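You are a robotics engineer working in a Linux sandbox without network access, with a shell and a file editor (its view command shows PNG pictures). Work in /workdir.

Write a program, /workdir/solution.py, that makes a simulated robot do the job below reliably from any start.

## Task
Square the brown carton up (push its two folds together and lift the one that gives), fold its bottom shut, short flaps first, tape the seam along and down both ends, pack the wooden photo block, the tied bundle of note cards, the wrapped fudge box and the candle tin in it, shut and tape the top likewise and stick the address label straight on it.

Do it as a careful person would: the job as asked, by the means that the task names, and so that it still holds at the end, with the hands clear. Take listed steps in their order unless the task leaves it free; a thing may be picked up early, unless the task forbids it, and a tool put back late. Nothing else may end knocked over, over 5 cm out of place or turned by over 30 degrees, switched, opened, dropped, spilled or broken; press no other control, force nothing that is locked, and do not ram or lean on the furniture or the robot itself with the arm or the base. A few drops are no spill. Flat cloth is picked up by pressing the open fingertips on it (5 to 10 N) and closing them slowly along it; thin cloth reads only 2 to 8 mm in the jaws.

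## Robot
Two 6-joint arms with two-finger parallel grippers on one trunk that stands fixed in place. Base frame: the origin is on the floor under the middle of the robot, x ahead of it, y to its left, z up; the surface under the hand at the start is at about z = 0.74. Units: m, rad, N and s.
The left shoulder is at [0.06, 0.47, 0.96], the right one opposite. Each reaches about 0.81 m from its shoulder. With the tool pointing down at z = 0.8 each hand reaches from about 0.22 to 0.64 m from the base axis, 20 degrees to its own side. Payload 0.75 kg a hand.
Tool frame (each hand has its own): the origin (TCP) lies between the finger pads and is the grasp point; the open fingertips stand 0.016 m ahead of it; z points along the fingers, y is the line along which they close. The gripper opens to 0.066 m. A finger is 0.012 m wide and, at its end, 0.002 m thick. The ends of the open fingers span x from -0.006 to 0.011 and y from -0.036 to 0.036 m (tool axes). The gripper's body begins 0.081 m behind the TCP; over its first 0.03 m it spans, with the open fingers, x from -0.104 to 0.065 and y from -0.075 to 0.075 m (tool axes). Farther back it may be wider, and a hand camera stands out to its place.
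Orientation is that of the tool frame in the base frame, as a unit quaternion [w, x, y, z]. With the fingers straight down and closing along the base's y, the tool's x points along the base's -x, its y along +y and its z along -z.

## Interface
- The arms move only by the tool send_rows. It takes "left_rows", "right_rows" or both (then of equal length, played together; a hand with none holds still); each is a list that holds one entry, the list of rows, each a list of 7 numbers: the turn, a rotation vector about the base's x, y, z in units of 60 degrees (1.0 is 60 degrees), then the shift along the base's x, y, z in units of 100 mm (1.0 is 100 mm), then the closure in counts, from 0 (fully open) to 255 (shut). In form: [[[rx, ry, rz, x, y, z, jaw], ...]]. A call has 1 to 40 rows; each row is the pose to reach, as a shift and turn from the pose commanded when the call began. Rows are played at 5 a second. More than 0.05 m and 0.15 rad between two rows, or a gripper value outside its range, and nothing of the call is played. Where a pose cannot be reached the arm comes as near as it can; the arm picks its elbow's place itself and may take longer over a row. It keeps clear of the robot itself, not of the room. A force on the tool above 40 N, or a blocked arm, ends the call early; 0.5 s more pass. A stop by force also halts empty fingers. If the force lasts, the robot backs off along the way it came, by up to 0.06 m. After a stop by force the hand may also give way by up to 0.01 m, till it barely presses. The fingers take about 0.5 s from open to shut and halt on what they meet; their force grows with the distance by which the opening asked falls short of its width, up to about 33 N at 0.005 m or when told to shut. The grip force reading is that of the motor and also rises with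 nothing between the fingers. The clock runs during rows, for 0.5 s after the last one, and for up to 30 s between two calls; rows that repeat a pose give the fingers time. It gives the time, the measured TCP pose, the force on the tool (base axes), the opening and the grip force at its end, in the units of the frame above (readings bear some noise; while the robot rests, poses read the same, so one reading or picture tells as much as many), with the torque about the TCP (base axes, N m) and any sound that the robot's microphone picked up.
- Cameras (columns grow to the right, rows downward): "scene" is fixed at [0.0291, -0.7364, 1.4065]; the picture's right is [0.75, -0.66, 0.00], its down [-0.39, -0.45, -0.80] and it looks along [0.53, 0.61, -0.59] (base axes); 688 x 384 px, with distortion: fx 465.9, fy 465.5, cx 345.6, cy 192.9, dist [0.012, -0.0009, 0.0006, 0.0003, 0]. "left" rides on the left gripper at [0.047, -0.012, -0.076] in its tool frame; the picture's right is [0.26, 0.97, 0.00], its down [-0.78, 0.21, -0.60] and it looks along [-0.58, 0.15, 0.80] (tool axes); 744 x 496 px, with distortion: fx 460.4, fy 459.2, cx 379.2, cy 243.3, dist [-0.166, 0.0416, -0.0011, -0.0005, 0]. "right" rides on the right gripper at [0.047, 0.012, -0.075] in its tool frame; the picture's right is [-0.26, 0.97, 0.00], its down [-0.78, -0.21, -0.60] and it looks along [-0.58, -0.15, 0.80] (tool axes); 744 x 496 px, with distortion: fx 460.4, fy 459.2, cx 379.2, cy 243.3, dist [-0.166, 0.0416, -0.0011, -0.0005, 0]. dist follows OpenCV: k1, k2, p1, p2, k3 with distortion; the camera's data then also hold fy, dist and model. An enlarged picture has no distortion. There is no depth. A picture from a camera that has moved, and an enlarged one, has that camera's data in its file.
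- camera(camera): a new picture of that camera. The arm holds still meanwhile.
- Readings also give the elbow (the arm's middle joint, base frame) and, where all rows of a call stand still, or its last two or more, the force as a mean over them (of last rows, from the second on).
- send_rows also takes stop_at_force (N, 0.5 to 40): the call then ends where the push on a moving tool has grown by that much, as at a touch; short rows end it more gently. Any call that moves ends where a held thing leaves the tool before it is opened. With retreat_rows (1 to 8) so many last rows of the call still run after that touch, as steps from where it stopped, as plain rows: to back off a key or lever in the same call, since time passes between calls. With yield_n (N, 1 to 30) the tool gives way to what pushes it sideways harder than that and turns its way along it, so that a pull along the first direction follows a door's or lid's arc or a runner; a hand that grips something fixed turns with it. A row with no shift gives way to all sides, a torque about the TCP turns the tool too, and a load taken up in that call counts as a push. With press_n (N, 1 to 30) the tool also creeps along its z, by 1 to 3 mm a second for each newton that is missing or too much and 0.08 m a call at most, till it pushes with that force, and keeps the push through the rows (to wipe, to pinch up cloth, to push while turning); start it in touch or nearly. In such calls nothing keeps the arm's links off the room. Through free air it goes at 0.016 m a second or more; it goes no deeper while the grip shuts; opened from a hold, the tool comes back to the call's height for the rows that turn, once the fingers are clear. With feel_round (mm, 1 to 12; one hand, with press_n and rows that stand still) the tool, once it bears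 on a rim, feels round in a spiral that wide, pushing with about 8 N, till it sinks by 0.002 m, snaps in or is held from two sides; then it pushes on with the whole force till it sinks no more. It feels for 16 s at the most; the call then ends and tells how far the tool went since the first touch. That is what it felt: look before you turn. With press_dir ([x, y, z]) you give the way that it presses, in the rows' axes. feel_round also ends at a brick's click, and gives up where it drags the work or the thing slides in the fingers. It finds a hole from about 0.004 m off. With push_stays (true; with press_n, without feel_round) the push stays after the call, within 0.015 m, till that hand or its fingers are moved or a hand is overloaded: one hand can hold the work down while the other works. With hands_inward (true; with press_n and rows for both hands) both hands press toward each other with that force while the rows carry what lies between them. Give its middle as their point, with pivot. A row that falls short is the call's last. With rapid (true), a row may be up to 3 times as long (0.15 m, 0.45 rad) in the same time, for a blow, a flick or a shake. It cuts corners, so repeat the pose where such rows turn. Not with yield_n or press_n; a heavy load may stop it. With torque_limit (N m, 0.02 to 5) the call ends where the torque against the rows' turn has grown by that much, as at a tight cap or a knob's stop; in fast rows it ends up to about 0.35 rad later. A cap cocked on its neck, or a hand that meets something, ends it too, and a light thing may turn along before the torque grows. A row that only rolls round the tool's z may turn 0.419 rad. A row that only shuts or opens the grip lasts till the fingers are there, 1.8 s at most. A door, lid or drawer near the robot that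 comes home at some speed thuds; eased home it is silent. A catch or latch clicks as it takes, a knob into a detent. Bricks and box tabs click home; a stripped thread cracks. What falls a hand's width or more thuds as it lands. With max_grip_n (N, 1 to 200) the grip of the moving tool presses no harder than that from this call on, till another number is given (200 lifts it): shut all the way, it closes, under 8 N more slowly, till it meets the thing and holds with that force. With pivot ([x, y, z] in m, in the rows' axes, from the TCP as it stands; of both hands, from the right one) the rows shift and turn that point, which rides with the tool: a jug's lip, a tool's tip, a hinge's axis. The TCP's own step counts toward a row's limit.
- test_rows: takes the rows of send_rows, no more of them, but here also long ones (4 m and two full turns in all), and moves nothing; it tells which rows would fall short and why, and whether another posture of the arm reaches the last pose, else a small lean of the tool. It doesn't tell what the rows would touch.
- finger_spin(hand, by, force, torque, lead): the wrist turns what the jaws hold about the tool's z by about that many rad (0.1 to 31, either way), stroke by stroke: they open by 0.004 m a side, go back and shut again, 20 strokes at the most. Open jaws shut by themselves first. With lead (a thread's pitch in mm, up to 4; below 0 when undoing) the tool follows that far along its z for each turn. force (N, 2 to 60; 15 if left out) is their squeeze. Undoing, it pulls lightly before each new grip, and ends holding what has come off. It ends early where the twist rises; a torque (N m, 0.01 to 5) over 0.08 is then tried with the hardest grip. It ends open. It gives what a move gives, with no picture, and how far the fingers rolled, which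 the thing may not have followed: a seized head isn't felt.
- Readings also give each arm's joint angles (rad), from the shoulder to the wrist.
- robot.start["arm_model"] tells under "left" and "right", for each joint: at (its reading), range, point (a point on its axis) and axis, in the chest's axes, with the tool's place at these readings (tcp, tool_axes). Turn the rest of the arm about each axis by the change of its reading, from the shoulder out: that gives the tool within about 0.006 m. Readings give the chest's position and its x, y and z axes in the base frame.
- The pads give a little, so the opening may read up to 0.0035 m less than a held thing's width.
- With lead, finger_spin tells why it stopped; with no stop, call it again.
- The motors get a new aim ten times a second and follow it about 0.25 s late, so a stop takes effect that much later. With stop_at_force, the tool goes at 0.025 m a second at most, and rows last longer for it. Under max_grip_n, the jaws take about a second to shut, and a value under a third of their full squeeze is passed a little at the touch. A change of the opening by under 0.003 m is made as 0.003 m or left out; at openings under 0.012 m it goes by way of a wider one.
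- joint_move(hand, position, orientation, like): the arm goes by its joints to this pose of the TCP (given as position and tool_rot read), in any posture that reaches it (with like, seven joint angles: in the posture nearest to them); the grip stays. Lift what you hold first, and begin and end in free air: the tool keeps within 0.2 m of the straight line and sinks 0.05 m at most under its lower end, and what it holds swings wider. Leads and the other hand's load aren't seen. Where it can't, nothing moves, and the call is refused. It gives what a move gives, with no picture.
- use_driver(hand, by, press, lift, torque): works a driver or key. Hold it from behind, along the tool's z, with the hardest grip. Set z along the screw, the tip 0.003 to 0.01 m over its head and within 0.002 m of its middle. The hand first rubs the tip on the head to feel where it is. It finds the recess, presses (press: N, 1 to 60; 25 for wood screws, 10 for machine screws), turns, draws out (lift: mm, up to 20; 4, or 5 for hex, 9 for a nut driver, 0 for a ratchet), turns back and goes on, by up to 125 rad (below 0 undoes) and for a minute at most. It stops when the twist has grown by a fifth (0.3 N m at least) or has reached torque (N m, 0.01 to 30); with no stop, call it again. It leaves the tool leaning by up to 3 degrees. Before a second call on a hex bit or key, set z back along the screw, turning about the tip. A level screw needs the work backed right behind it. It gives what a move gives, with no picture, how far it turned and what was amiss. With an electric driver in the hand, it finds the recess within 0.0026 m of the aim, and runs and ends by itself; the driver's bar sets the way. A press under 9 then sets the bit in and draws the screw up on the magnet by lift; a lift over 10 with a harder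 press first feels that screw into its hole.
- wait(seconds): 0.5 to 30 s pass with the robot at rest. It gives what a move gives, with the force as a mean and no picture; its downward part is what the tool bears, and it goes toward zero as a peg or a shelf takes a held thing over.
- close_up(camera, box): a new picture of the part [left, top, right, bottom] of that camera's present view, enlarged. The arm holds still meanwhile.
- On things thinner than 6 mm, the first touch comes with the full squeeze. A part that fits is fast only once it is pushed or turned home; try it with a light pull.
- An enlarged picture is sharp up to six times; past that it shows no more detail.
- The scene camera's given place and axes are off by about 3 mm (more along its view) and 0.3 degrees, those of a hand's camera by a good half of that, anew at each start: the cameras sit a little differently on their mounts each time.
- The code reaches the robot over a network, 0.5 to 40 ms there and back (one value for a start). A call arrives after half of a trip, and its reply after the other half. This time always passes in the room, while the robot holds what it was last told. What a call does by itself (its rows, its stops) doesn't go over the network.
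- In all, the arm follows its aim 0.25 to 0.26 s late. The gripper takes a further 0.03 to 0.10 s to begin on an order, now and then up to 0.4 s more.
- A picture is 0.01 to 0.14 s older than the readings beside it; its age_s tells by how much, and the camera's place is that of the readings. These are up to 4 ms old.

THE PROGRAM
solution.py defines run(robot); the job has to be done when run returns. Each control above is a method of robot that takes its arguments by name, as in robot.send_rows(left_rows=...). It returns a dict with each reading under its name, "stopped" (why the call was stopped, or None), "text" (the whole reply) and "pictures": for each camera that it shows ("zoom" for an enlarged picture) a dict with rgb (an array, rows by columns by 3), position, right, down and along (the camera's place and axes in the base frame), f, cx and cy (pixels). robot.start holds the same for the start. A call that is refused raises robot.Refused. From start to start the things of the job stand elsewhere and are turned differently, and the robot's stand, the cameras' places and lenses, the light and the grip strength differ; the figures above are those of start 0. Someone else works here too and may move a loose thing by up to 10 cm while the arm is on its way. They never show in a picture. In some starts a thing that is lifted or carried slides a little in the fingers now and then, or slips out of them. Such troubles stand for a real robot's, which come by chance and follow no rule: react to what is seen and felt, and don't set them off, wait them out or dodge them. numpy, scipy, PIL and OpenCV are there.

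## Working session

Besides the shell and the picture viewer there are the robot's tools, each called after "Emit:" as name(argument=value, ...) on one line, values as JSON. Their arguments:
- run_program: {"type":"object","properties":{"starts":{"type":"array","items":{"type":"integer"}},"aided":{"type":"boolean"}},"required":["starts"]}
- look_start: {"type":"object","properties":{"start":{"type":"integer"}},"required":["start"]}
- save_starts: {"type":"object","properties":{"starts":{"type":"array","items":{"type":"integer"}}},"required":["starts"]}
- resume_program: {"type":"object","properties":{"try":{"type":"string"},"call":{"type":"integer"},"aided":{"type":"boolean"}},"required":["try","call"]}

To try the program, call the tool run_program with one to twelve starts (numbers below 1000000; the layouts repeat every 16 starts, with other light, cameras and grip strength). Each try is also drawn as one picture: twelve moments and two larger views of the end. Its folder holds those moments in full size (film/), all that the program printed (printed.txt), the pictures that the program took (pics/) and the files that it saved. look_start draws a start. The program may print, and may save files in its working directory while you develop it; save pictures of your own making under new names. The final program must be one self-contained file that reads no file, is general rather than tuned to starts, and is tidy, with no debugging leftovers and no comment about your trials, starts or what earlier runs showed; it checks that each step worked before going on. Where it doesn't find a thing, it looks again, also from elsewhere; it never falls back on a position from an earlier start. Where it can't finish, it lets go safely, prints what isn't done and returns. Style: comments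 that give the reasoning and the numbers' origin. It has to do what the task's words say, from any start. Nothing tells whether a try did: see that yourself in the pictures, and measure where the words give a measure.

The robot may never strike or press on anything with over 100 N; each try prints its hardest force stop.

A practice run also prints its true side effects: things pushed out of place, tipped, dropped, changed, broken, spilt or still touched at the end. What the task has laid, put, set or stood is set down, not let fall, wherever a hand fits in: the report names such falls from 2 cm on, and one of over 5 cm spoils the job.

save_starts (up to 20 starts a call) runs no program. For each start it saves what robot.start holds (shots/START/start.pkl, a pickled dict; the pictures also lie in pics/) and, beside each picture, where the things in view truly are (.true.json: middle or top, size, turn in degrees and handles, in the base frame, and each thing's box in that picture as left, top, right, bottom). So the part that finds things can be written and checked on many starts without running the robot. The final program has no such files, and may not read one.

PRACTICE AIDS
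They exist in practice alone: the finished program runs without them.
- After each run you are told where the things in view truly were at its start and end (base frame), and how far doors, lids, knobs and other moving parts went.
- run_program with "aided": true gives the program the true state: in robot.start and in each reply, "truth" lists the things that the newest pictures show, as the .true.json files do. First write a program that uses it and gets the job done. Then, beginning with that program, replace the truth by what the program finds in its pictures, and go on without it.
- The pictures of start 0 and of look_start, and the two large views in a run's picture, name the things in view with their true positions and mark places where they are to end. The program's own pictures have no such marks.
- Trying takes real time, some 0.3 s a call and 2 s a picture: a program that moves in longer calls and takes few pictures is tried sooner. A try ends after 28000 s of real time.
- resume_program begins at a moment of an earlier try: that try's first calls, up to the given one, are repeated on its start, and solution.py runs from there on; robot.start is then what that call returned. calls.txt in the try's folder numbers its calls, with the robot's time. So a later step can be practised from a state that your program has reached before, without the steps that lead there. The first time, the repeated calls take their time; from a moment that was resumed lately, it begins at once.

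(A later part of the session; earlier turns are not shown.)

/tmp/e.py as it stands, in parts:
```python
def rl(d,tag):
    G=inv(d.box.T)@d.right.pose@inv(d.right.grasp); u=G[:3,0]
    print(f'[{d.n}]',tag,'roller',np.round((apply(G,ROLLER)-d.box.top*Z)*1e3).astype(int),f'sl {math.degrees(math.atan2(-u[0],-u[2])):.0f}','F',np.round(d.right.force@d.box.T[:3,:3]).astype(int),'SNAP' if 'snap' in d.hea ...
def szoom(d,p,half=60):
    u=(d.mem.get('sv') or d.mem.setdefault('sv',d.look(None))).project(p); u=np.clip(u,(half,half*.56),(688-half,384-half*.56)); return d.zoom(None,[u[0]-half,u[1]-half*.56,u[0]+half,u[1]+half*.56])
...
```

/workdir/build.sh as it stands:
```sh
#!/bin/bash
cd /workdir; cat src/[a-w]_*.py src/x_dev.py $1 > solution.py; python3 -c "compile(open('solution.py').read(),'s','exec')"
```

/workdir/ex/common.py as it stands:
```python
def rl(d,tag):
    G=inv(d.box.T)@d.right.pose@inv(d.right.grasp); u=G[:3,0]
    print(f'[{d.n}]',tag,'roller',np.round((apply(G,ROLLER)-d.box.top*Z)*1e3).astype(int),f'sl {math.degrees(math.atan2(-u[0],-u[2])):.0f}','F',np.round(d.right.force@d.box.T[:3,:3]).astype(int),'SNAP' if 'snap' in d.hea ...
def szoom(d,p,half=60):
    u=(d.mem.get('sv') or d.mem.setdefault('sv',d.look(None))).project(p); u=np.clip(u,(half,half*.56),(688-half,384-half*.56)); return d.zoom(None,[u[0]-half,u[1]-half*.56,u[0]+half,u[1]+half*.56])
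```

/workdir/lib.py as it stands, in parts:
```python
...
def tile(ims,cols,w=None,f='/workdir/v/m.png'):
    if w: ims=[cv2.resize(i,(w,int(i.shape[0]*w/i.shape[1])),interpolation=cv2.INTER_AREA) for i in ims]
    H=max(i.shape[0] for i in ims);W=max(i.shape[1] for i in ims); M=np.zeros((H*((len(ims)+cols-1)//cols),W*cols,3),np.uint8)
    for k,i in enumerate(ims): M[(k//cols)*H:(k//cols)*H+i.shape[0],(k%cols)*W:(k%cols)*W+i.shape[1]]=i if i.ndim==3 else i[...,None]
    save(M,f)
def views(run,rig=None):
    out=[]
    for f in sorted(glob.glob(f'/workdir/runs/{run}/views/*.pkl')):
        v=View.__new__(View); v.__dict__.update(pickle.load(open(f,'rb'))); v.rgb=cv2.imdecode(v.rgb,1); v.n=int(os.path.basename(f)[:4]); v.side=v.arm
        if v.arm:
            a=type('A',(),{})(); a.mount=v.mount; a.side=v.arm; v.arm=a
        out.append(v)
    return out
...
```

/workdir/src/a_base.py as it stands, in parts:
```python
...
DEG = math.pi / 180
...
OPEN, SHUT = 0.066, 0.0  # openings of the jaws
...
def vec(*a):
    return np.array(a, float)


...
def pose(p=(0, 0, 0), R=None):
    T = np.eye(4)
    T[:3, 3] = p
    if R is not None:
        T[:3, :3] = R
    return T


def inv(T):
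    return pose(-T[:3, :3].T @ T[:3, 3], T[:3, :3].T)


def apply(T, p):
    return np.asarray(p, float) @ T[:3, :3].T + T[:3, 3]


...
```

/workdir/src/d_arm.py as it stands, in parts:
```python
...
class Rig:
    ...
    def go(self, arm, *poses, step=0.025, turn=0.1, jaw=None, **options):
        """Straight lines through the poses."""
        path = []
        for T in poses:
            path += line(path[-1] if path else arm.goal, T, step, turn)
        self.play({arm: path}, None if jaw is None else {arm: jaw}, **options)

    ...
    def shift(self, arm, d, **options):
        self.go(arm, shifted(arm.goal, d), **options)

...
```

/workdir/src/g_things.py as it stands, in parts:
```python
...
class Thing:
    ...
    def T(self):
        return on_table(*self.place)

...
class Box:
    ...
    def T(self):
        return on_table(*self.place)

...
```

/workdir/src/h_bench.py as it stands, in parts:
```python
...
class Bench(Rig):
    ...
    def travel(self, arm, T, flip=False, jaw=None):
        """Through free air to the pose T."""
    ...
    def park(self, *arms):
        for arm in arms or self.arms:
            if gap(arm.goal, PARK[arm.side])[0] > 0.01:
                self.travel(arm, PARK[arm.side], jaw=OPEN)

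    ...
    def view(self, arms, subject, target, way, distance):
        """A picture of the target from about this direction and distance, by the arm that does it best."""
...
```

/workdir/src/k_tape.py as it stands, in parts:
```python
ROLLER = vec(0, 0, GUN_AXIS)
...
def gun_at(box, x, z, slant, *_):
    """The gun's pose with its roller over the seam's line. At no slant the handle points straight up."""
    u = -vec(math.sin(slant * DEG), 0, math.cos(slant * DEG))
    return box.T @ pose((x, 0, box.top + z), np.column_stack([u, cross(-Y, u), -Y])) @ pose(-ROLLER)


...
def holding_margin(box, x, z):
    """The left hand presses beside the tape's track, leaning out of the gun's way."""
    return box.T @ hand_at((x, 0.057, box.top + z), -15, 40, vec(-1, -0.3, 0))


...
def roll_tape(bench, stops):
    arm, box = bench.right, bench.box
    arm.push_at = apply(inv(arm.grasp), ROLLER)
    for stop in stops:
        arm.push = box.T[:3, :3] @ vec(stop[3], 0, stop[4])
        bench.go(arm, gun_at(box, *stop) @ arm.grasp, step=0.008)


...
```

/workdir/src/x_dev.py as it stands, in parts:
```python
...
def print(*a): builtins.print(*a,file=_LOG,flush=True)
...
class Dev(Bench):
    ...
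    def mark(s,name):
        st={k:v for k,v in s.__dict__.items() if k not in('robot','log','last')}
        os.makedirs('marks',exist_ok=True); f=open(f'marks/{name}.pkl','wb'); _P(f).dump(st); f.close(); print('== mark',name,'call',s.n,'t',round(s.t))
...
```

```bash
cd /workdir && grep -v "heard" runs/068_start9/out.txt | cut -c1-110; python3 - <<'E'
from lib import *
V=[v for v in views('068_start9') if v.side is None][1:]; print([v.n for v in V])
tile([v.rgb for v in V][:6],3,400)
E
```

```text
trial (55, 30, -22) (68, 6, -22)
[279] top roller [-89   1  13] sl -40 F [ 5 -4  1]  rip
[282] wall roller [-108    0  -15] sl -51 F [-9  6 -6]  
[284] L 61 phi 26 a 48 roller [-134   -2  -49] sl -22 F [-6  4 -6]  
[285] L 61 phi 26 a 48 roller [-134   -2  -49] sl -22 F [-3  3 -5]  
[286] L 63 phi 24 a 46 roller [-132   -2  -52] sl -22 F [-2  1 -3]  
[287] L 64 phi 20 a 42 roller [-129   -2  -55] sl -22 F [-2  1 -2]  
[288] L 64 phi 17 a 39 roller [-127   -1  -57] sl -22 F [-1  0 -2]  
[289] L 66 phi 18 a 40 roller [-128   -1  -58] sl -22 F [-2  2 -2]  
[290] L 67 phi 18 a 40 roller [-129    0  -59] sl -22 F [-4  2  0]  
[291] L 69 phi 19 a 41 roller [-130   -1  -61] sl -22 F [-6  3  1]  
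[292] L 71 phi 19 a 41 roller [-131   -2  -63] sl -22 F [-8  6  1]  
[295] off roller [-141   -1  -67] sl -22 F [ 5 -5 -4]  
[296] up roller [-169    1   33] sl -15 F [ 0  0 -8]  
trial (60, 14, -40) (66, 12, -14)
[300] top roller [-91   1  13] sl -40 F [ 3 -4  1]  rip
[303] wall roller [-108    0  -16] sl -51 F [-9  6 -7]  
[305] L 62 phi 15 a 55 roller [-123   -2  -56] sl -40 F [-1  0 -1]  
[306] L 68 phi 12 a 49 roller [-122    0  -63] sl -37 F [-6  4 -7]  
[307] L 69 phi 13 a 46 roller [-123   -2  -64] sl -34 F [-7  6 -6]  
[308] L 70 phi 13 a 43 roller [-123   -2  -66] sl -30 F [-6  4 -7]  
[309] L 71 phi 14 a 41 roller [-125   -2  -66] sl -27 F [-6  6 -6]  
[310] L 71 phi 17 a 41 roller [-129   -4  -64] sl -24 F [-7  4 -6]  
[311] L 71 phi 21 a 41 roller [-132   -4  -62] sl -20 F [-7  4 -4]  
[312] L 70 phi 24 a 41 roller [-136   -5  -59] sl -17 F [-7  3 -3]  
[313] L 70 phi 27 a 41 roller [-139   -5  -56] sl -14 F [-8  5 -2]  
[315] off roller [-147   -1  -63] sl -14 F [ 4 -4 -2]  
[316] up roller [-170   -2   32] sl -15 F [ 0  1 -7]  
trial (60, 24, -30) (72, 2, -30)
[320] top roller [-91   2  12] sl -40 F [ 5 -4  0]  rip
[323] wall roller [-108    1  -17] sl -51 F [-9  6 -6]  
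[325] L 67 phi 22 a 52 roller [-132   -1  -58] sl -30 F [-5  5 -7]  
[326] L 70 phi 21 a 51 roller [-132   -2  -61] sl -30 F [-3  4 -6]  
[327] L 70 phi 18 a 48 roller [-129   -3  -63] sl -30 F [-5  4 -6]  
[328] L 71 phi 15 a 45 roller [-126   -2  -66] sl -30 F [-4  4 -5]  
[329] L 73 phi 12 a 42 roller [-123   -2  -69] sl -30 F [-5  3 -5]  
[330] L 75 phi 12 a 42 roller [-123   -1  -70] sl -30 F [-7  5 -4]  
[331] L 75 phi 13 a 43 roller [-124   -2  -70] sl -30 F [-8  5 -5]  
[332] L 75 phi 13 a 43 roller [-124   -3  -70] sl -30 F [-8  6 -4]  
[333] L 74 phi 13 a 43 roller [-124   -2  -70] sl -30 F [-8  5 -4]  
[335] off roller [-137   -1  -72] sl -30 F [ 5 -5 -3]  
[336] up roller [-171    0   33] sl -15 F [ 0  1 -7]  
trial (62, 30, -24) (72, 6, -24)
[340] top roller [-91   0  12] sl -40 F [ 5 -3  1]  rip
[343] wall roller [-108    0  -15] sl -51 F [-9  6 -7]  
[345] L 68 phi 27 a 51 roller [-137   -2  -55] sl -24 F [-5  5 -6]  
[346] L 69 phi 27 a 51 roller [-138   -1  -56] sl -24 F [-3  4 -6]  
[347] L 70 phi 25 a 49 roller [-136   -2  -58] sl -24 F [-3  3 -4]  
[348] L 71 phi 22 a 46 roller [-133   -3  -62] sl -24 F [-3  2 -5]  
[349] L 73 phi 18 a 42 roller [-130   -3  -65] sl -24 F [-3  3 -4]  
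[350] L 74 phi 18 a 42 roller [-130   -1  -66] sl -24 F [-6  4 -3]  
[351] L 74 phi 18 a 42 roller [-130   -2  -66] sl -24 F [-8  5 -2]  
[352] L 73 phi 18 a 42 roller [-130   -2  -66] sl -24 F [-8  3 -3]  
[353] L 73 phi 18 a 42 roller [-130   -3  -65] sl -24 F [-8  5 -3]  
[355] off roller [-140   -2  -71] sl -24 F [ 5 -5 -2]  
[356] up roller [-171   -1   33] sl -15 F [-1  1 -8]  
trial (55, 30, -22) (68, 6, -22)
[360] top roller [-90   1  12] sl -40 F [ 5 -3  0]  rip
[363] wall roller [-107    1  -15] sl -51 F [-7  6 -7]  
[365] L 60 phi 26 a 48 roller [-133   -2  -48] sl -22 F [-5  6 -7]  
[366] L 61 phi 27 a 49 roller [-134   -1  -49] sl -22 F [-2  1 -4]  
[367] L 62 phi 23 a 45 roller [-131   -2  -51] sl -22 F [-2  2 -3]  
[368] L 63 phi 22 a 44 roller [-130   -1  -54] sl -22 F [-1  0 -1]  
[369] L 64 phi 19 a 41 roller [-128   -1  -56] sl -22 F [ 0  0 -2]  
[370] L 66 phi 18 a 40 roller [-127   -1  -59] sl -22 F [-1  0 -2]  
[371] L 67 phi 18 a 40 roller [-128    0  -60] sl -22 F [-4  1  0]  
[372] L 68 phi 19 a 41 roller [-129   -1  -61] sl -22 F [-5  3  0]  
[373] L 71 phi 19 a 41 roller [-130   -2  -63] sl -22 F [-9  4  0]  
[375] off roller [-139    0  -68] sl -22 F [ 4 -4 -2]  
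[376] up roller [-170    0   32] sl -15 F [ 0  2 -7]  
END
[294, 297, 314, 317, 334, 337, 354, 357, 374, 377]
```

```bash
cd /workdir && python3 - <<'E'
from lib import *
V={v.n:v for v in views('068_start9')}
tile([V[n].rgb for n in (294,297,314,334)],2)
E
sed -n '/^def main/,$p' runs/056_start11/solution.py | cut -c1-250 | head -60
```

```text
def main(d,L,R):
    B=d.mem['B']; P=lambda *p:apply(B,p); ex,ey=B[:3,0],B[:3,1]; s=-ex; H=inv(pose((0.000,-0.0035,0)))@d.mem['H']; d.mem['H']=H; R.push_at=inv(H)[:3,3]; y=0.0
    def go(x,z,al,f=(0,0),say=True,**kw):
        R.push=-ex*f[0]-Z*f[1]; d.go(R,gun_at(P(x,y,z),s,al*DEG)@H,step=0.008,**kw)
        G=R.pose@inv(H)
        if say: print(f'[{d.n}]',(x,z,al),np.round(apply(inv(B),G[:3,3])*1e3,1),'al',round(math.degrees(math.asin(G[:3,0]@s)),1))
        return 'snap' in d.last['text']
    for k,depth in enumerate((0.068,0.062,0.056)):
        z=0.169-depth; al=-58
        if k: go(-0.15,0.21,-20,say=0); go(-0.03,0.2,-20,say=0); go(-0.03,0.179,-20,(0,3))
        go(-0.10,0.179,al,(0,3))
        go(-0.122,0.181,al,(0,0),0); go(-0.122,0.155,al); go(-0.114,0.155,al,(-2.5,0));
        go(-0.114,0.13,al,(-2.5,1.5)); go(-0.114,z,al,(-2.5,1.5))
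        for a in (-46,-42,-38,-34,-30):
            if go(-0.114,z,a,(-2.5,0)): break
        go(-0.14,z,-38,say=0)
    go(-0.16,0.21,-10,say=0)
    L.push=np.zeros(3); d.shift(L,Z*0.03+ey*0.03); d.shift(L,Z*0.03+ey*0.02-ex*0.08,jaw=OPEN)
    go(-0.05,0.25,0,say=0); d.swing(L,eye_pose(L,P(-0.27,0.08,0.2),P(-0.1,0,0.13),30*DEG)); d.look(L); d.cstate(); d.mark('taped')
```

View /workdir/v/m.png

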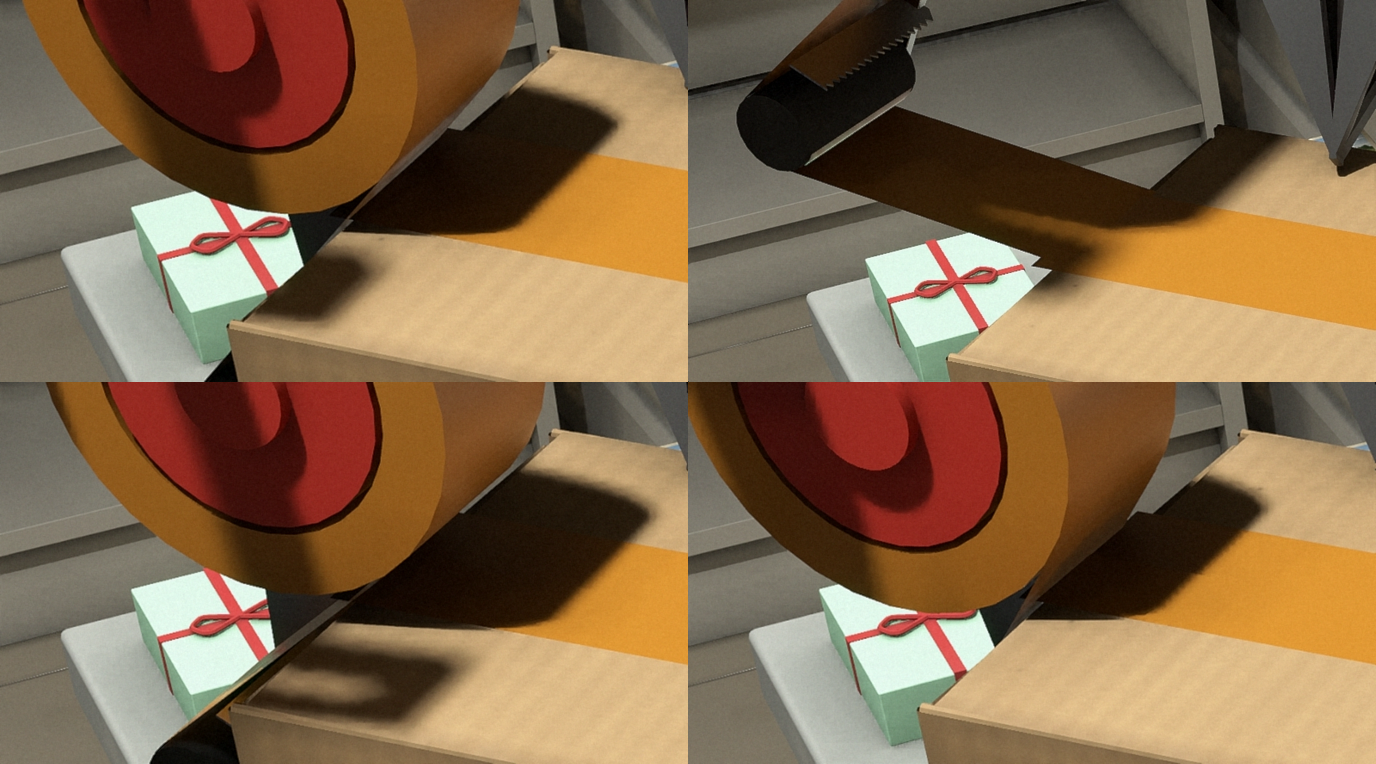

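```bash
cd /workdir && sed -n '/^def main/,$p' runs/049_start11/solution.py | cut -c1-230 | head -30; grep -v "^   " runs/049_start11/out.txt | cut -c1-120 | tail -22; ls runs/049_start11/pics/*.png | tr '\n' ' '
```

```text
def main(d,L,R):
    B=box_frame(d); P=lambda *p:apply(B,p); ex,ey=B[:3,0],B[:3,1]; s=-ex; H=d.mem['H']
    def st(tag):
        G=R.pose@inv(H); print(f'[{d.n}]',tag,'roller',np.round(apply(inv(B),G[:3,3])*1e3,1),'F',np.round(R.force@B[:3,:3],1)); d.look(L); print('      ',d.truth['brown carton']['centre'],d.truth['brown carton']['tilt'])
    def go(x,z,al,f=(0,0),**kw):
        R.push=-ex*f[0]-Z*f[1]; d.go(R,gun_at(P(x,0,z),s,al*DEG)@H,step=0.008,**kw); st((x,z,al))
    L.push=np.zeros(3); d.shift(L,Z*0.01-ey*0.02-ex*0.02); d.shift(L,-ey*0.02-ex*0.1); d.cstate('left off')
    d.grip(L,OPEN); peek(d,L,vec(0.30,0.16,0.90),P(-0.125,0,0.16),0.81); d.look(L); d.mark('peek')
    for x,z in ((-0.11,0.181),(-0.13,0.181),(-0.15,0.181),(-0.15,0.168),(-0.155,0.168),(-0.16,0.175),(-0.16,0.19),(-0.16,0.22)): go(x,z,20)
[243] left off ([0.316, -0.049, 0.859], -112.0, 90) bb=90.3 bw=90.4 fb=90.3 lb=90.0 lw=89.6 rb=90.0 rw=89.6
== mark peek call 246
[247] (-0.11, 0.181, 20) roller [-109.    -1.2  177.8] F [ 7.8  0.4 -5.2]
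[249] (-0.13, 0.181, 20) roller [-129.3   -1.8  178.6] F [ 8.8  0.9 -4.8]
[251] (-0.15, 0.181, 20) roller [-148.6   -2.   177.6] F [ 9.9  0.9 -5.1]
[253] (-0.15, 0.168, 20) roller [-151.    -1.3  166.8] F [ 0.   0.  -1.7]
[255] (-0.155, 0.168, 20) roller [-153.9   -1.   165.2] F [ 6.5  0.4 -3.9]
  [257] ! ['heard: snap']
[257] (-0.16, 0.175, 20) roller [-158.9   -0.7  172.7] F [10.1  0.2 -4.5]
[259] (-0.16, 0.19, 20) roller [-159.2   -0.9  183.7] F [ 1.5  0.5 -7.1]
[261] (-0.16, 0.22, 20) roller [-159.9   -0.6  209.7] F [-0.9 -0.2 -8.3]
runs/049_start11/pics/289_zoom.png runs/049_start11/pics/292_scene.png runs/049_start11/pics/295_left.png runs/049_start11/pics/297_left.png runs/049_start11/pics/299_left.png runs/049_start11/pics/301_left.png runs/049_start11/pics/303_left.png runs/049_start11/pics/305_left.png runs/049_start11/pics/307_left.png runs/049_start11/pics/309_left.png runs/049_start11/pics/311_left.png 
```

```bash
cd /workdir && python3 - <<'E'
from lib import *
ims=[np.array(Image.open(f'runs/049_start11/pics/{n}_left.png').convert('RGB')) for n in (301,303,305,307)]
tile([i[:400,100:700] for i in ims],2)
E
```

```text
(no output)
```

View /workdir/v/m.png

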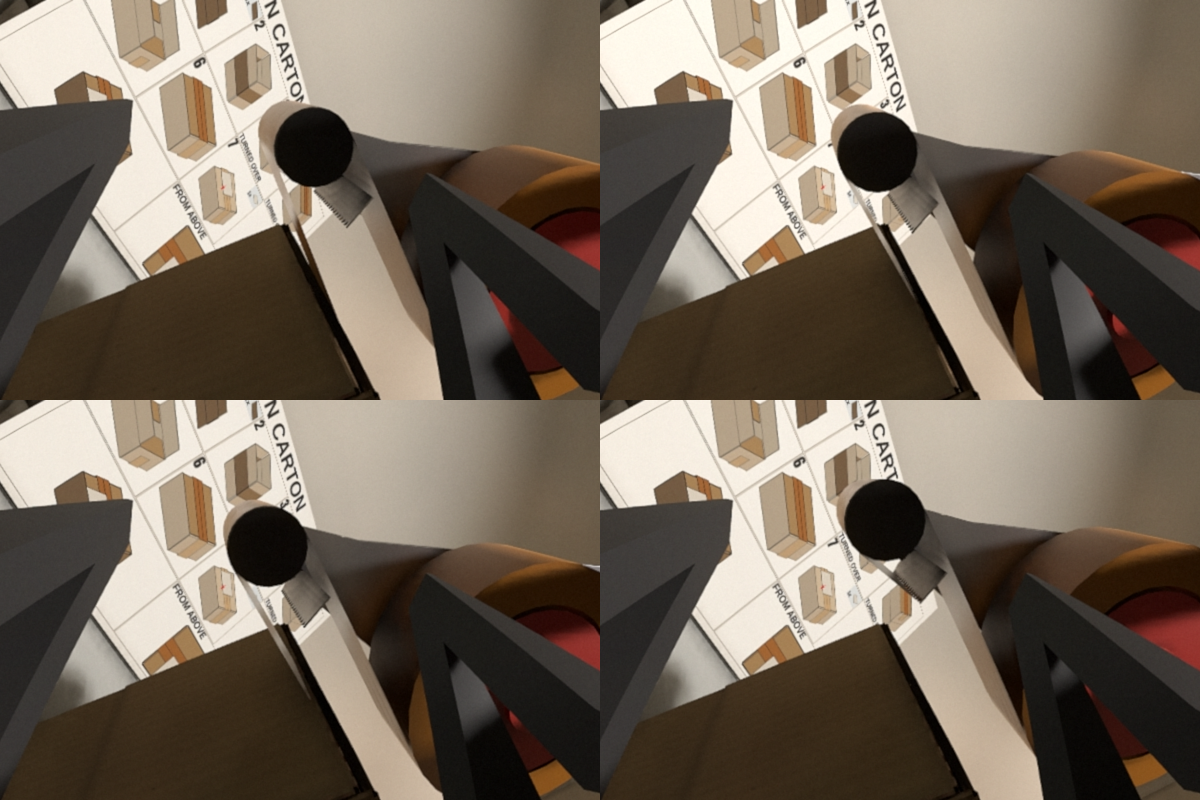

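```bash
cd /workdir && cat > ex/cut4.py <<'E'
RESUME=('067_start9','margin')
def rp(d): return apply(inv(d.box.T)@d.right.pose@inv(d.right.grasp),ROLLER)-d.box.top*Z
def main(bench,L,R):
    left, box = bench.left, bench.box; x0,z0=-0.0965,0.001
    def polar(L,phi): 
        phi*=DEG; return x0+(-L*math.sin(phi)-12*math.cos(phi))/1e3,z0+(-L*math.cos(phi)+12*math.sin(phi))/1e3
    def st(tag):
        p=(rp(bench)-(x0,0,z0))*1e3; Lm=math.sqrt(p[0]**2+p[2]**2-144); ph=math.degrees(math.atan2(-p[0],-p[2])-math.atan2(12,Lm))
        rl(bench,f'{tag} L {Lm:.0f} phi {ph:.0f}')
    for trial,(phi,a,steps_) in enumerate([(20,46,(0.004,0.004)),(20,46,(0.012,0.024)),(20,46,(0.024,0.04)),(45,48,(0.012,0.024)),(20,54,(0.024,0.04))]):
        print('trial',phi,a,steps_); sl=phi-a
        if trial: roll_tape(bench,[(-0.03,0.03,-20,0,0)])
        roll_tape(bench, [(-0.03, 0.01, -20, 0, -3), (-0.092, 0.01, -40, 0, -3),(-0.125, 0.012, -40, 0, 0),(*polar(38,phi+8),sl-6,0,0),(*polar(46,phi),sl,0,0)]); st('ready')
        for l,s in zip((70,105),steps_):
            bench.go(R,gun_at(box,*polar(l,phi),sl if l<80 else sl-4)@R.grasp,step=s*1.01); st(f'step {s}')
            if 'snap' in bench.heard: break
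        szoom(bench,apply(box.T,(-0.12,0,box.top-0.02)),50)
        x,z=polar(l,phi)
        roll_tape(bench,[(x-0.025,z,sl-4,0,0)]); st('off')
        roll_tape(bench,[(-0.17,0.04,-15,0,0)]); st('up')
        szoom(bench,apply(box.T,(-0.12,0,box.top)),60)
E
cat ex/common.py ex/cut4.py > /tmp/e.py; ./build.sh /tmp/e.py
```

```text
(no output)
```

Emit:
resume_program(try="067_start9", call=277)

```text
start 9: the program ran to its end; ended at 788 s after 60 calls; force stops 0; side effects: parcel back bottom is still touched; parcel gun is still touched; picture: runs/069_start9/film.png
truly, at the start (base frame, m): brown carton middle [0.45, -0.099, 0.742], turned -90.0 degrees; wooden photo block middle [0.352, 0.093, 0.752], turned -87.0 degrees; brown carton inside top [0.408, -0.099, 0.813], turned -90.0 degrees; tied bundle of note cards middle [0.443, 0.129, 0.75], turned 171.0 degrees; wrapped fudge box middle [0.34, 0.181, 0.757], turned 23.0 degrees; candle tin middle [0.315, 0.275, 0.757], turned 67.0 degrees; address label middle [0.598, 0.122, 0.815], turned -73.0 degrees; brown carton front bottom flap middle [0.366, -0.099, 0.742], turned to 0.0 degrees (shut 90.0, open 0.0); brown carton left bottom flap middle [0.37, -0.069, 0.748], turned to 0.0 degrees (shut 90.0, open 0.0); brown carton left wall middle [0.45, -0.068, 0.748], turned to 2.0 degrees (shut 90.0, open 0.0); brown carton back bottom flap middle [0.367, -0.239, 0.751], turned to 0.0 degrees (shut 90.0, open 0.0); brown carton back wall middle [0.451, -0.238, 0.751], turned to 178.0 degrees (shut 90.0, open 0.0); brown carton right bottom flap middle [0.371, -0.269, 0.744], turned to -0.0 degrees (shut 90.0, open 0.0); brown carton right wall middle [0.451, -0.269, 0.744],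 turned to 2.0 degrees (shut 90.0, open 0.0); brown carton left top flap middle [0.53, -0.068, 0.748], turned to 0.0 degrees (shut 90.0, open 0.0); brown carton front top flap middle [0.534, -0.098, 0.742], turned to 0.0 degrees (shut 90.0, open 0.0)
truly, at the end (base frame, m): brown carton middle [0.299, -0.074, 0.859], turned -49.0 degrees; wooden photo block middle [0.445, 0.293, 0.752], turned -1.0 degrees; brown carton inside top [0.353, -0.027, 0.901], turned -49.0 degrees; tied bundle of note cards middle [0.291, 0.294, 0.75], turned 180.0 degrees; wrapped fudge box middle [0.526, 0.309, 0.757], turned 90.0 degrees; candle tin middle [0.612, 0.307, 0.757], turned 66.0 degrees; address label middle [0.598, 0.122, 0.815], turned -73.0 degrees; brown carton back bottom flap middle [0.384, -0.007, 0.907], turned to 90.3 degrees (shut 90.0, open 0.0); red tape gun middle [0.245, 0.098, 1.09], turned -57.0 degrees; brown carton left bottom flap middle [0.311, 0.02, 0.903], turned to 90.0 degrees (shut 90.0, open 0.0); brown carton back wall middle [0.411, 0.016, 0.859], turned to 92.3 degrees (shut 90.0, open 0.0); brown carton left wall middle [0.288, 0.048, 0.859], turned to 87.7 degrees (shut 90.0, open 0.0); brown carton front bottom flap middle [0.326, -0.051, 0.907], turned to 89.8 degrees (shut 90.0, open 0.0); brown carton right bottom flap middle [0.4, -0.078, 0.903], turned to 90.0 degrees (shut 90.0, open 0.0); brown carton back top flap middle [0.412, 0.017, 0.775], turned to -2.1 degrees (shut 90.0, open 0.0); brown carton left top flap middle [0.288, 0.048, 0.779], turned to 0.0 degrees (shut 90.0, open 0.0)
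truly, parts that move: brown carton front bottom flap turns from 90 (shut) to 0 (open) degrees: 0 at the start, 0 to 90.3 on the way, 89.8 at the end; brown carton left bottom flap turns from 90 (shut) to 0 (open) degrees: 0 at the start, 0 to 90 on the way, 90 at the end; brown carton left wall turns from 90 (shut) to 0 (open) degrees: 2 at the start, 2 to 87.9 on the way, 87.7 at the end; brown carton back bottom flap turns from 90 (shut) to 0 (open) degrees: 0 at the start, 0 to 90.3 on the way, 90.3 at the end; brown carton back wall turns from 90 (shut) to 0 (open) degrees: 178 at the start, 92.1 to 178 on the way, 92.3 at the end; brown carton right bottom flap turns from 90 (shut) to 0 (open) degrees: -0 at the start, -0 to 90 on the way, 90 at the end; brown carton right wall turns from 90 (shut) to 0 (open) degrees: 2 at the start, 2 to 87.9 on the way, 87.9 at the end; brown carton left top flap turns from 90 (shut) to 0 (open) degrees: 0 at the start, 0 to 0 on the way, 0 at the end
```

```bash
cd /workdir && grep -v "heard" runs/069_start9/out.txt | cut -c1-110
```

```text
trial 20 46 (0.004, 0.004)
[282] ready L 53 phi 18 roller [-124   -3  -46] sl -26 F [-5  7 -6]  
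[283] step 0.004 L 71 phi 19 roller [-131    0  -62] sl -26 F [ 4 -4 -3]  
[284] step 0.004 L 104 phi 20 roller [-143    0  -93] sl -30 F [ 4 -5 -3] SNAP 
[287] off L 118 phi 31 roller [-168    0  -94] sl -30 F [ 6 -5 -2]  
[288] up L 81 phi 105 roller [-171   -1   33] sl -15 F [-1  0 -8]  
trial 20 46 (0.012, 0.024)
[295] ready L 53 phi 19 roller [-125   -2  -45] sl -26 F [-6  6 -6]  
[296] step 0.012 L 72 phi 21 roller [-133   -1  -62] sl -26 F [ 3 -4 -2]  
[297] step 0.024 L 106 phi 21 roller [-145   -2  -93] sl -30 F [ 4 -4 -2] SNAP 
[299] off L 118 phi 31 roller [-168    0  -93] sl -30 F [ 6 -4 -2]  
[300] up L 80 phi 105 roller [-171   -1   34] sl -15 F [-1  1 -7]  
trial 20 46 (0.024, 0.04)
[307] ready L 54 phi 18 roller [-125    0  -46] sl -26 F [-5  5 -6]  
[308] step 0.024 L 72 phi 19 roller [-132    2  -63] sl -26 F [ 5 -5 -3]  
[309] step 0.04 L 106 phi 21 roller [-146    0  -94] sl -30 F [ 4 -3 -3] SNAP 
[311] off L 120 phi 31 roller [-169    0  -95] sl -30 F [ 5 -4 -2]  
[312] up L 80 phi 104 roller [-171   -1   33] sl -15 F [-1  0 -8]  
trial 45 48 (0.012, 0.024)
[319] ready L 50 phi 40 roller [-138   -2  -30] sl -3 F [-5  6 -5]  
[320] step 0.012 L 72 phi 45 roller [-155   -1  -42] sl -3 F [ 4 -4 -2]  
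[321] step 0.024 L 110 phi 46 roller [-183   -2  -67] sl -7 F [ 4 -4 -3] SNAP 
[323] off L 126 phi 53 roller [-204    0  -66] sl -7 F [ 4 -4 -3]  
[324] up L 81 phi 104 roller [-173   -1   32] sl -15 F [-1  0 -7]  
trial 20 54 (0.024, 0.04)
[331] ready L 54 phi 19 roller [-126   -1  -46] sl -34 F [-6  5 -7]  
[332] step 0.024 L 72 phi 21 roller [-133   -1  -62] sl -33 F [ 4 -4 -4]  
[333] step 0.04 L 107 phi 21 roller [-145    0  -95] sl -37 F [ 5 -4 -2] SNAP 
[335] off L 118 phi 32 roller [-169    1  -93] sl -38 F [ 6 -5 -3]  
[336] up L 80 phi 103 roller [-171   -2   31] sl -15 F [-2  0 -7]  
END
```

```bash
cd /workdir && python3 - <<'E'
from lib import *
V=[v for v in views('069_start9') if v.side is None][1:]; print([v.n for v in V])
tile([V[k].rgb for k in (0,1,3,6,7,9)],3,460)
E
```

```text
[286, 289, 298, 301, 310, 313, 322, 325, 334, 337]
```

View /workdir/v/m.png

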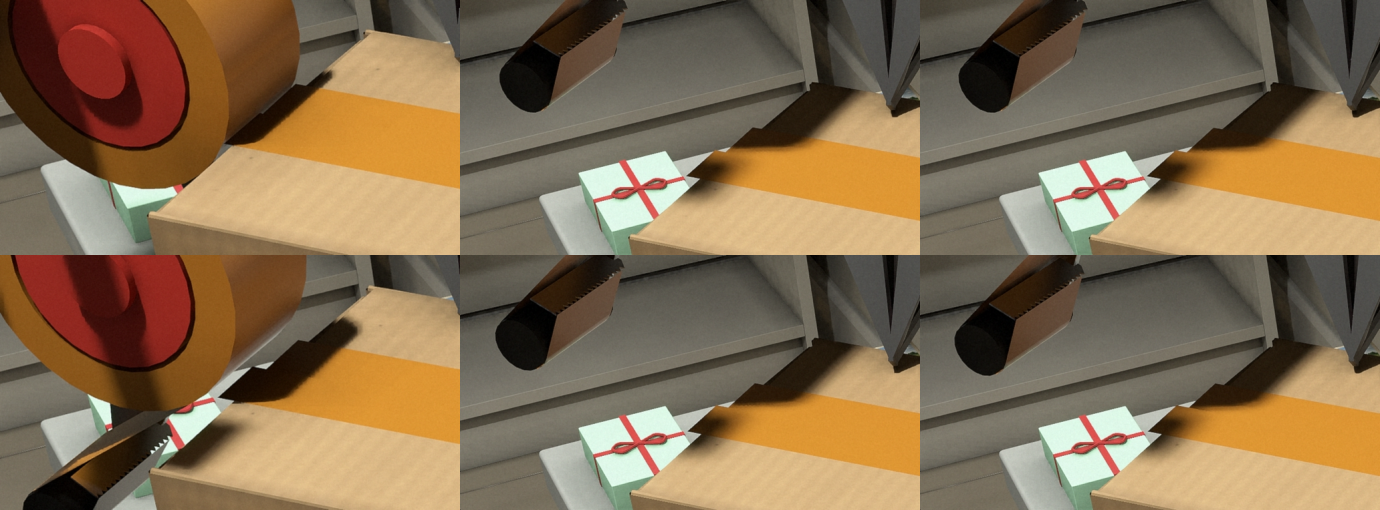

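```bash
cd /workdir && cat > ex/cut5.py <<'E'
RESUME=('067_start9','margin')
def rp(d): return apply(inv(d.box.T)@d.right.pose@inv(d.right.grasp),ROLLER)-d.box.top*Z
def main(bench,L,R):
    left, box = bench.left, bench.box; x0,z0=-0.0965,0.001
    def polar(L,phi): 
        phi*=DEG; return x0+(-L*math.sin(phi)-12*math.cos(phi))/1e3,z0+(-L*math.cos(phi)+12*math.sin(phi))/1e3
    def st(tag):
        p=(rp(bench)-(x0,0,z0))*1e3; Lm=math.sqrt(p[0]**2+p[2]**2-144); ph=math.degrees(math.atan2(-p[0],-p[2])-math.atan2(12,Lm))
        rl(bench,f'{tag} L {Lm:.0f} phi {ph:.0f}')
    for trial,(phi,a,xs) in enumerate([(8,52,-0.03),(8,52,-0.042),(8,52,-0.054),(8,52,-0.066),(8,66,-0.054)]):
        print('trial',phi,a,xs); sl=phi-a
        if trial:
            roll_tape(bench,[(xs,0.03,-20,0,0)])
            bench.travel(left, holding_margin(box, -0.04, 0.03), jaw=SHUT)
            left.push = -12 * Z
            bench.go(left, holding_margin(box, -0.04, 0.002), step=0.008)
        roll_tape(bench, [(xs, 0.01, -20, 0, -3)]); st('start')
        roll_tape(bench, [(-0.092, 0.01, -40, 0, -3),(-0.122, 0.012, -50, 0, 0),(*polar(25,phi+8),sl-6,0,0)])
        for l in range(30,110,4):
            bench.go(R,gun_at(box,*polar(l,phi),sl)@R.grasp,step=0.004)
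            if 'snap' in bench.heard: break
        st('cut')
        x,z=polar(l,phi)
        roll_tape(bench,[(x-0.025,z,sl-4,0,0),(-0.17,0.04,-15,0,0)]); st('up')
        left.push = np.zeros(3); bench.shift(left, box.T[:3, :3] @ vec(0, 0.04, 0.04)); bench.park(left)
        roll_tape(bench,[(-0.05,0.09,0,0,0)])
        bench.view([left],box,apply(box.T,(-0.1,0,box.top-0.04)),box.T[:3,:3]@vec(-0.7,0.7,0.5),0.22); bench.park(left)
        if trial==0: bench.mark('cut')
E
cat ex/common.py ex/cut5.py > /tmp/e.py; ./build.sh /tmp/e.py
```

```text
(no output)
```

Emit:
resume_program(try="067_start9", call=277)

```text
start 9: the program ran to its end; ended at 977 s after 169 calls; force stops 0; side effects: parcel gun is still touched; picture: runs/070_start9/film.png
truly, at the start (base frame, m): brown carton middle [0.45, -0.099, 0.742], turned -90.0 degrees; wooden photo block middle [0.352, 0.093, 0.752], turned -87.0 degrees; brown carton inside top [0.408, -0.099, 0.813], turned -90.0 degrees; tied bundle of note cards middle [0.443, 0.129, 0.75], turned 171.0 degrees; wrapped fudge box middle [0.34, 0.181, 0.757], turned 23.0 degrees; candle tin middle [0.315, 0.275, 0.757], turned 67.0 degrees; address label middle [0.598, 0.122, 0.815], turned -73.0 degrees; brown carton front bottom flap middle [0.366, -0.099, 0.742], turned to 0.0 degrees (shut 90.0, open 0.0); brown carton left bottom flap middle [0.37, -0.069, 0.748], turned to 0.0 degrees (shut 90.0, open 0.0); brown carton left wall middle [0.45, -0.068, 0.748], turned to 2.0 degrees (shut 90.0, open 0.0); brown carton back bottom flap middle [0.367, -0.239, 0.751], turned to 0.0 degrees (shut 90.0, open 0.0); brown carton back wall middle [0.451, -0.238, 0.751], turned to 178.0 degrees (shut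 90.0, open 0.0); brown carton right bottom flap middle [0.371, -0.269, 0.744], turned to -0.0 degrees (shut 90.0, open 0.0); brown carton right wall middle [0.451, -0.269, 0.744], turned to 2.0 degrees (shut 90.0, open 0.0); brown carton left top flap middle [0.53, -0.068, 0.748], turned to 0.0 degrees (shut 90.0, open 0.0); brown carton front top flap middle [0.534, -0.098, 0.742], turned to 0.0 degrees (shut 90.0, open 0.0)
truly, at the end (base frame, m): brown carton middle [0.31, -0.081, 0.859], turned -48.0 degrees; brown carton inside top [0.363, -0.032, 0.901], turned -48.0 degrees; tied bundle of note cards middle [0.291, 0.294, 0.75], turned 180.0 degrees; wrapped fudge box middle [0.526, 0.309, 0.757], turned 90.0 degrees; candle tin middle [0.612, 0.307, 0.757], turned 66.0 degrees; address label middle [0.598, 0.122, 0.815], turned -73.0 degrees; red tape gun middle [0.353, -0.023, 1.133], turned -129.0 degrees; brown carton front bottom flap middle [0.336, -0.057, 0.908], turned to 89.3 degrees (shut 90.0, open 0.0); brown carton back bottom flap middle [0.394, -0.012, 0.907], turned to 90.3 degrees (shut 90.0, open 0.0); brown carton left bottom flap middle [0.319, 0.014, 0.903], turned to 90.0 degrees (shut 90.0, open 0.0); brown carton right bottom flap middle [0.41, -0.083, 0.903], turned to 90.0 degrees (shut 90.0, open 0.0); brown carton left wall middle [0.297, 0.041, 0.859], turned to 87.5 degrees (shut 90.0, open 0.0); brown carton back wall middle [0.42, 0.012, 0.859], turned to 92.5 degrees (shut 90.0, open 0.0); brown carton right wall middle [0.433, -0.11, 0.859], turned to 87.5 degrees (shut 90.0, open 0.0); brown carton left top flap middle [0.297, 0.041, 0.779], turned to 0.0 degrees (shut 90.0, open 0.0); brown carton back top flap middle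 [0.42, 0.011, 0.775], turned to 0.4 degrees (shut 90.0, open 0.0)
truly, parts that move: brown carton front bottom flap turns from 90 (shut) to 0 (open) degrees: 0 at the start, 0 to 90.3 on the way, 89.3 at the end; brown carton left bottom flap turns from 90 (shut) to 0 (open) degrees: 0 at the start, 0 to 90 on the way, 90 at the end; brown carton left wall turns from 90 (shut) to 0 (open) degrees: 2 at the start, 2 to 87.9 on the way, 87.5 at the end; brown carton back bottom flap turns from 90 (shut) to 0 (open) degrees: 0 at the start, 0 to 90.3 on the way, 90.3 at the end; brown carton back wall turns from 90 (shut) to 0 (open) degrees: 178 at the start, 92.1 to 178 on the way, 92.5 at the end; brown carton right bottom flap turns from 90 (shut) to 0 (open) degrees: -0 at the start, -0 to 90 on the way, 90 at the end; brown carton right wall turns from 90 (shut) to 0 (open) degrees: 2 at the start, 2 to 87.9 on the way, 87.5 at the end; brown carton left top flap turns from 90 (shut) to 0 (open) degrees: 0 at the start, 0 to 0 on the way, 0 at the end
```

```bash
cd /workdir && grep -v "heard" runs/070_start9/out.txt | cut -c1-140; python3 - <<'E'
from lib import *
V=[v for v in views('070_start9') if v.side]; print([v.n for v in V])
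tile([v.rgb[40:400,130:620] for v in V],3)
E
```

```text
trial 8 52 -0.03
[278] start L 69 phi -110 roller [-27   2  13] sl -20 F [ 4 -3  1]  rip
[299] cut L 97 phi 7 roller [-121    0  -94] sl -44 F [ 5 -4 -2] SNAP 
[301] up L 81 phi 105 roller [-171   -1   34] sl -15 F [ 0  1 -7]  
== mark cut call 308 t 737
trial 8 52 -0.042
[313] start L 54 phi -115 roller [-42   1  13] sl -20 F [0 0 4]  rip
[334] cut L 99 phi 7 roller [-121    0  -96] sl -44 F [ 5 -4 -2] SNAP 
[336] up L 81 phi 104 roller [-172   -1   32] sl -15 F [-1  1 -7]  
trial 8 52 -0.054
[348] start L 42 phi -122 roller [-55   3  13] sl -20 F [0 0 4]  rip
[369] cut L 98 phi 7 roller [-120    1  -95] sl -44 F [ 5 -5 -2] SNAP 
[371] up L 81 phi 105 roller [-171   -1   34] sl -15 F [-1  0 -7]  
trial 8 52 -0.066
[383] start L 31 phi -132 roller [-65   2  13] sl -20 F [ 0 -1  3]  rip
[403] cut L 95 phi 7 roller [-120    0  -92] sl -44 F [ 5 -4 -1] SNAP 
[405] up L 78 phi 104 roller [-169    0   31] sl -15 F [ 0  1 -8]  
trial 8 66 -0.054
[417] start L 43 phi -121 roller [-53   4  13] sl -20 F [0 1 6]  rip
[437] cut L 94 phi 7 roller [-120    2  -91] sl -58 F [ 5 -5 -2] SNAP 
[439] up L 76 phi 103 roller [-168   -1   30] sl -16 F [-6  4 -4]  
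END
[307, 342, 377, 411, 445]
```

View /workdir/v/m.png

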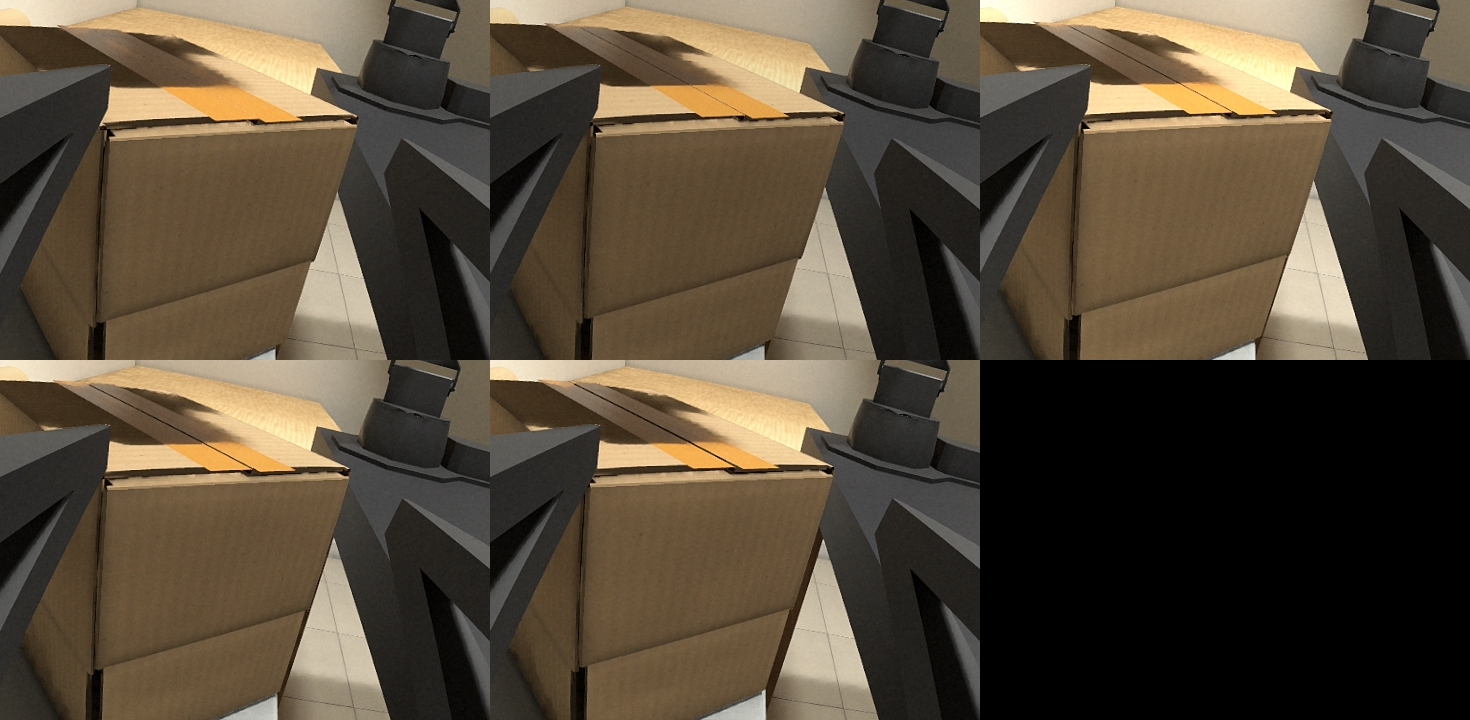

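```bash
cd /workdir && cat > ex/cut6.py <<'E'
RESUME=('067_start9','margin')
def rp(d): return apply(inv(d.box.T)@d.right.pose@inv(d.right.grasp),ROLLER)-d.box.top*Z
def main(bench,L,R):
    left, box = bench.left, bench.box; home=box.place.copy()
    def lookat():
        roll_tape(bench,[(-0.17,0.04,-15,0,0)]); rl(bench,'up'); box.place=home
        left.push = np.zeros(3); bench.shift(left, box.T[:3, :3] @ vec(0, 0.04, 0.04)); bench.park(left)
        roll_tape(bench,[(-0.05,0.09,0,0,0)])
        bench.view([left],box,apply(box.T,(-0.1,0,box.top-0.04)),box.T[:3,:3]@vec(-0.7,0.7,0.5),0.22); bench.park(left)
    def again(dy):
        bench.travel(left, holding_margin(box, -0.04, 0.03), jaw=SHUT)
        left.push = -12 * Z
        bench.go(left, holding_margin(box, -0.04, 0.002), step=0.008)
        box.place=home+dy*box.T[:3,1]; roll_tape(bench,[(-0.05,0.03,-20,0,0),(-0.05,0.01,-20,0,-3)])
    down=[(-0.1, 0.01, -58, 0, -3), (-0.122, 0.012, -58, 0, 0), (-0.122, -0.004, -58, 0, 0),(-0.112, -0.004, -58, 2.5, 0)]
    roll_tape(bench,[(-0.03, 0.01, -20, 0, -3)]+down); rl(bench,'wall')
    roll_tape(bench,[(-0.112,-0.058,-56,2.5,-1.5)]); rl(bench,'down')
    for k in range(1,14):
        roll_tape(bench,[(-0.112-0.01*k,-0.058-0.0025*k,-56+2*k,0,0)])
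        if 'snap' in bench.heard: break
    rl(bench,'out'); lookat()
    again(-0.046)
    roll_tape(bench,down); rl(bench,'wall')
    roll_tape(bench,[(-0.112,-0.04,-54,2.5,-1.5)]); rl(bench,'down')
    for sl in range(-48,-20,3):
        roll_tape(bench,[(-0.112,-0.042,sl,3.5,-1)]); rl(bench,sl)
        if 'snap' in bench.heard: break
    roll_tape(bench,[(-0.14,-0.042,sl,0,0)]); rl(bench,'off'); lookat()
E
cat ex/common.py ex/cut6.py > /tmp/e.py; ./build.sh /tmp/e.py
```

```text
(no output)
```

Emit:
resume_program(try="067_start9", call=277)

```text
start 9: the program ran to its end; ended at 780 s after 49 calls; force stops 0; side effects: parcel gun is still touched; picture: runs/071_start9/film.png
truly, at the start (base frame, m): brown carton middle [0.45, -0.099, 0.742], turned -90.0 degrees; wooden photo block middle [0.352, 0.093, 0.752], turned -87.0 degrees; brown carton inside top [0.408, -0.099, 0.813], turned -90.0 degrees; tied bundle of note cards middle [0.443, 0.129, 0.75], turned 171.0 degrees; wrapped fudge box middle [0.34, 0.181, 0.757], turned 23.0 degrees; candle tin middle [0.315, 0.275, 0.757], turned 67.0 degrees; address label middle [0.598, 0.122, 0.815], turned -73.0 degrees; brown carton front bottom flap middle [0.366, -0.099, 0.742], turned to 0.0 degrees (shut 90.0, open 0.0); brown carton left bottom flap middle [0.37, -0.069, 0.748], turned to 0.0 degrees (shut 90.0, open 0.0); brown carton left wall middle [0.45, -0.068, 0.748], turned to 2.0 degrees (shut 90.0, open 0.0); brown carton back bottom flap middle [0.367, -0.239, 0.751], turned to 0.0 degrees (shut 90.0, open 0.0); brown carton back wall middle [0.451, -0.238, 0.751], turned to 178.0 degrees (shut 90.0, open 0.0); brown carton right bottom flap middle [0.371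, -0.269, 0.744], turned to -0.0 degrees (shut 90.0, open 0.0); brown carton right wall middle [0.451, -0.269, 0.744], turned to 2.0 degrees (shut 90.0, open 0.0); brown carton left top flap middle [0.53, -0.068, 0.748], turned to 0.0 degrees (shut 90.0, open 0.0); brown carton front top flap middle [0.534, -0.098, 0.742], turned to 0.0 degrees (shut 90.0, open 0.0)
truly, at the end (base frame, m): brown carton middle [0.305, -0.073, 0.859], turned -48.0 degrees; brown carton inside top [0.359, -0.026, 0.901], turned -48.0 degrees; tied bundle of note cards middle [0.291, 0.294, 0.75], turned 180.0 degrees; wrapped fudge box middle [0.526, 0.309, 0.757], turned 90.0 degrees; candle tin middle [0.612, 0.307, 0.757], turned 66.0 degrees; address label middle [0.598, 0.122, 0.815], turned -73.0 degrees; red tape gun middle [0.35, -0.022, 1.133], turned -168.0 degrees; brown carton front bottom flap middle [0.332, -0.05, 0.907], turned to 90.0 degrees (shut 90.0, open 0.0); brown carton back bottom flap middle [0.389, -0.006, 0.907], turned to 90.3 degrees (shut 90.0, open 0.0); brown carton left bottom flap middle [0.316, 0.021, 0.903], turned to 90.0 degrees (shut 90.0, open 0.0); brown carton right bottom flap middle [0.405, -0.076, 0.903], turned to 90.0 degrees (shut 90.0, open 0.0); brown carton left wall middle [0.293, 0.049, 0.859], turned to 87.8 degrees (shut 90.0, open 0.0); brown carton back wall middle [0.416, 0.018, 0.859], turned to 92.2 degrees (shut 90.0, open 0.0); brown carton right wall middle [0.428, -0.104, 0.859], turned to 87.8 degrees (shut 90.0, open 0.0); brown carton left top flap middle [0.293, 0.049, 0.779], turned to 0.0 degrees (shut 90.0, open 0.0); brown carton front top flap middle [0.305, -0.073, 0.775], turned to 0.8 degrees (shut 90.0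, open 0.0)
truly, parts that move: brown carton front bottom flap turns from 90 (shut) to 0 (open) degrees: 0 at the start, 0 to 90.3 on the way, 90 at the end; brown carton left bottom flap turns from 90 (shut) to 0 (open) degrees: 0 at the start, 0 to 90 on the way, 90 at the end; brown carton left wall turns from 90 (shut) to 0 (open) degrees: 2 at the start, 2 to 87.9 on the way, 87.8 at the end; brown carton back bottom flap turns from 90 (shut) to 0 (open) degrees: 0 at the start, 0 to 90.3 on the way, 90.3 at the end; brown carton back wall turns from 90 (shut) to 0 (open) degrees: 178 at the start, 92.1 to 178 on the way, 92.2 at the end; brown carton right bottom flap turns from 90 (shut) to 0 (open) degrees: -0 at the start, -0 to 90 on the way, 90 at the end; brown carton right wall turns from 90 (shut) to 0 (open) degrees: 2 at the start, 2 to 87.9 on the way, 87.8 at the end; brown carton left top flap turns from 90 (shut) to 0 (open) degrees: 0 at the start, 0 to 0 on the way, 0 at the end
```

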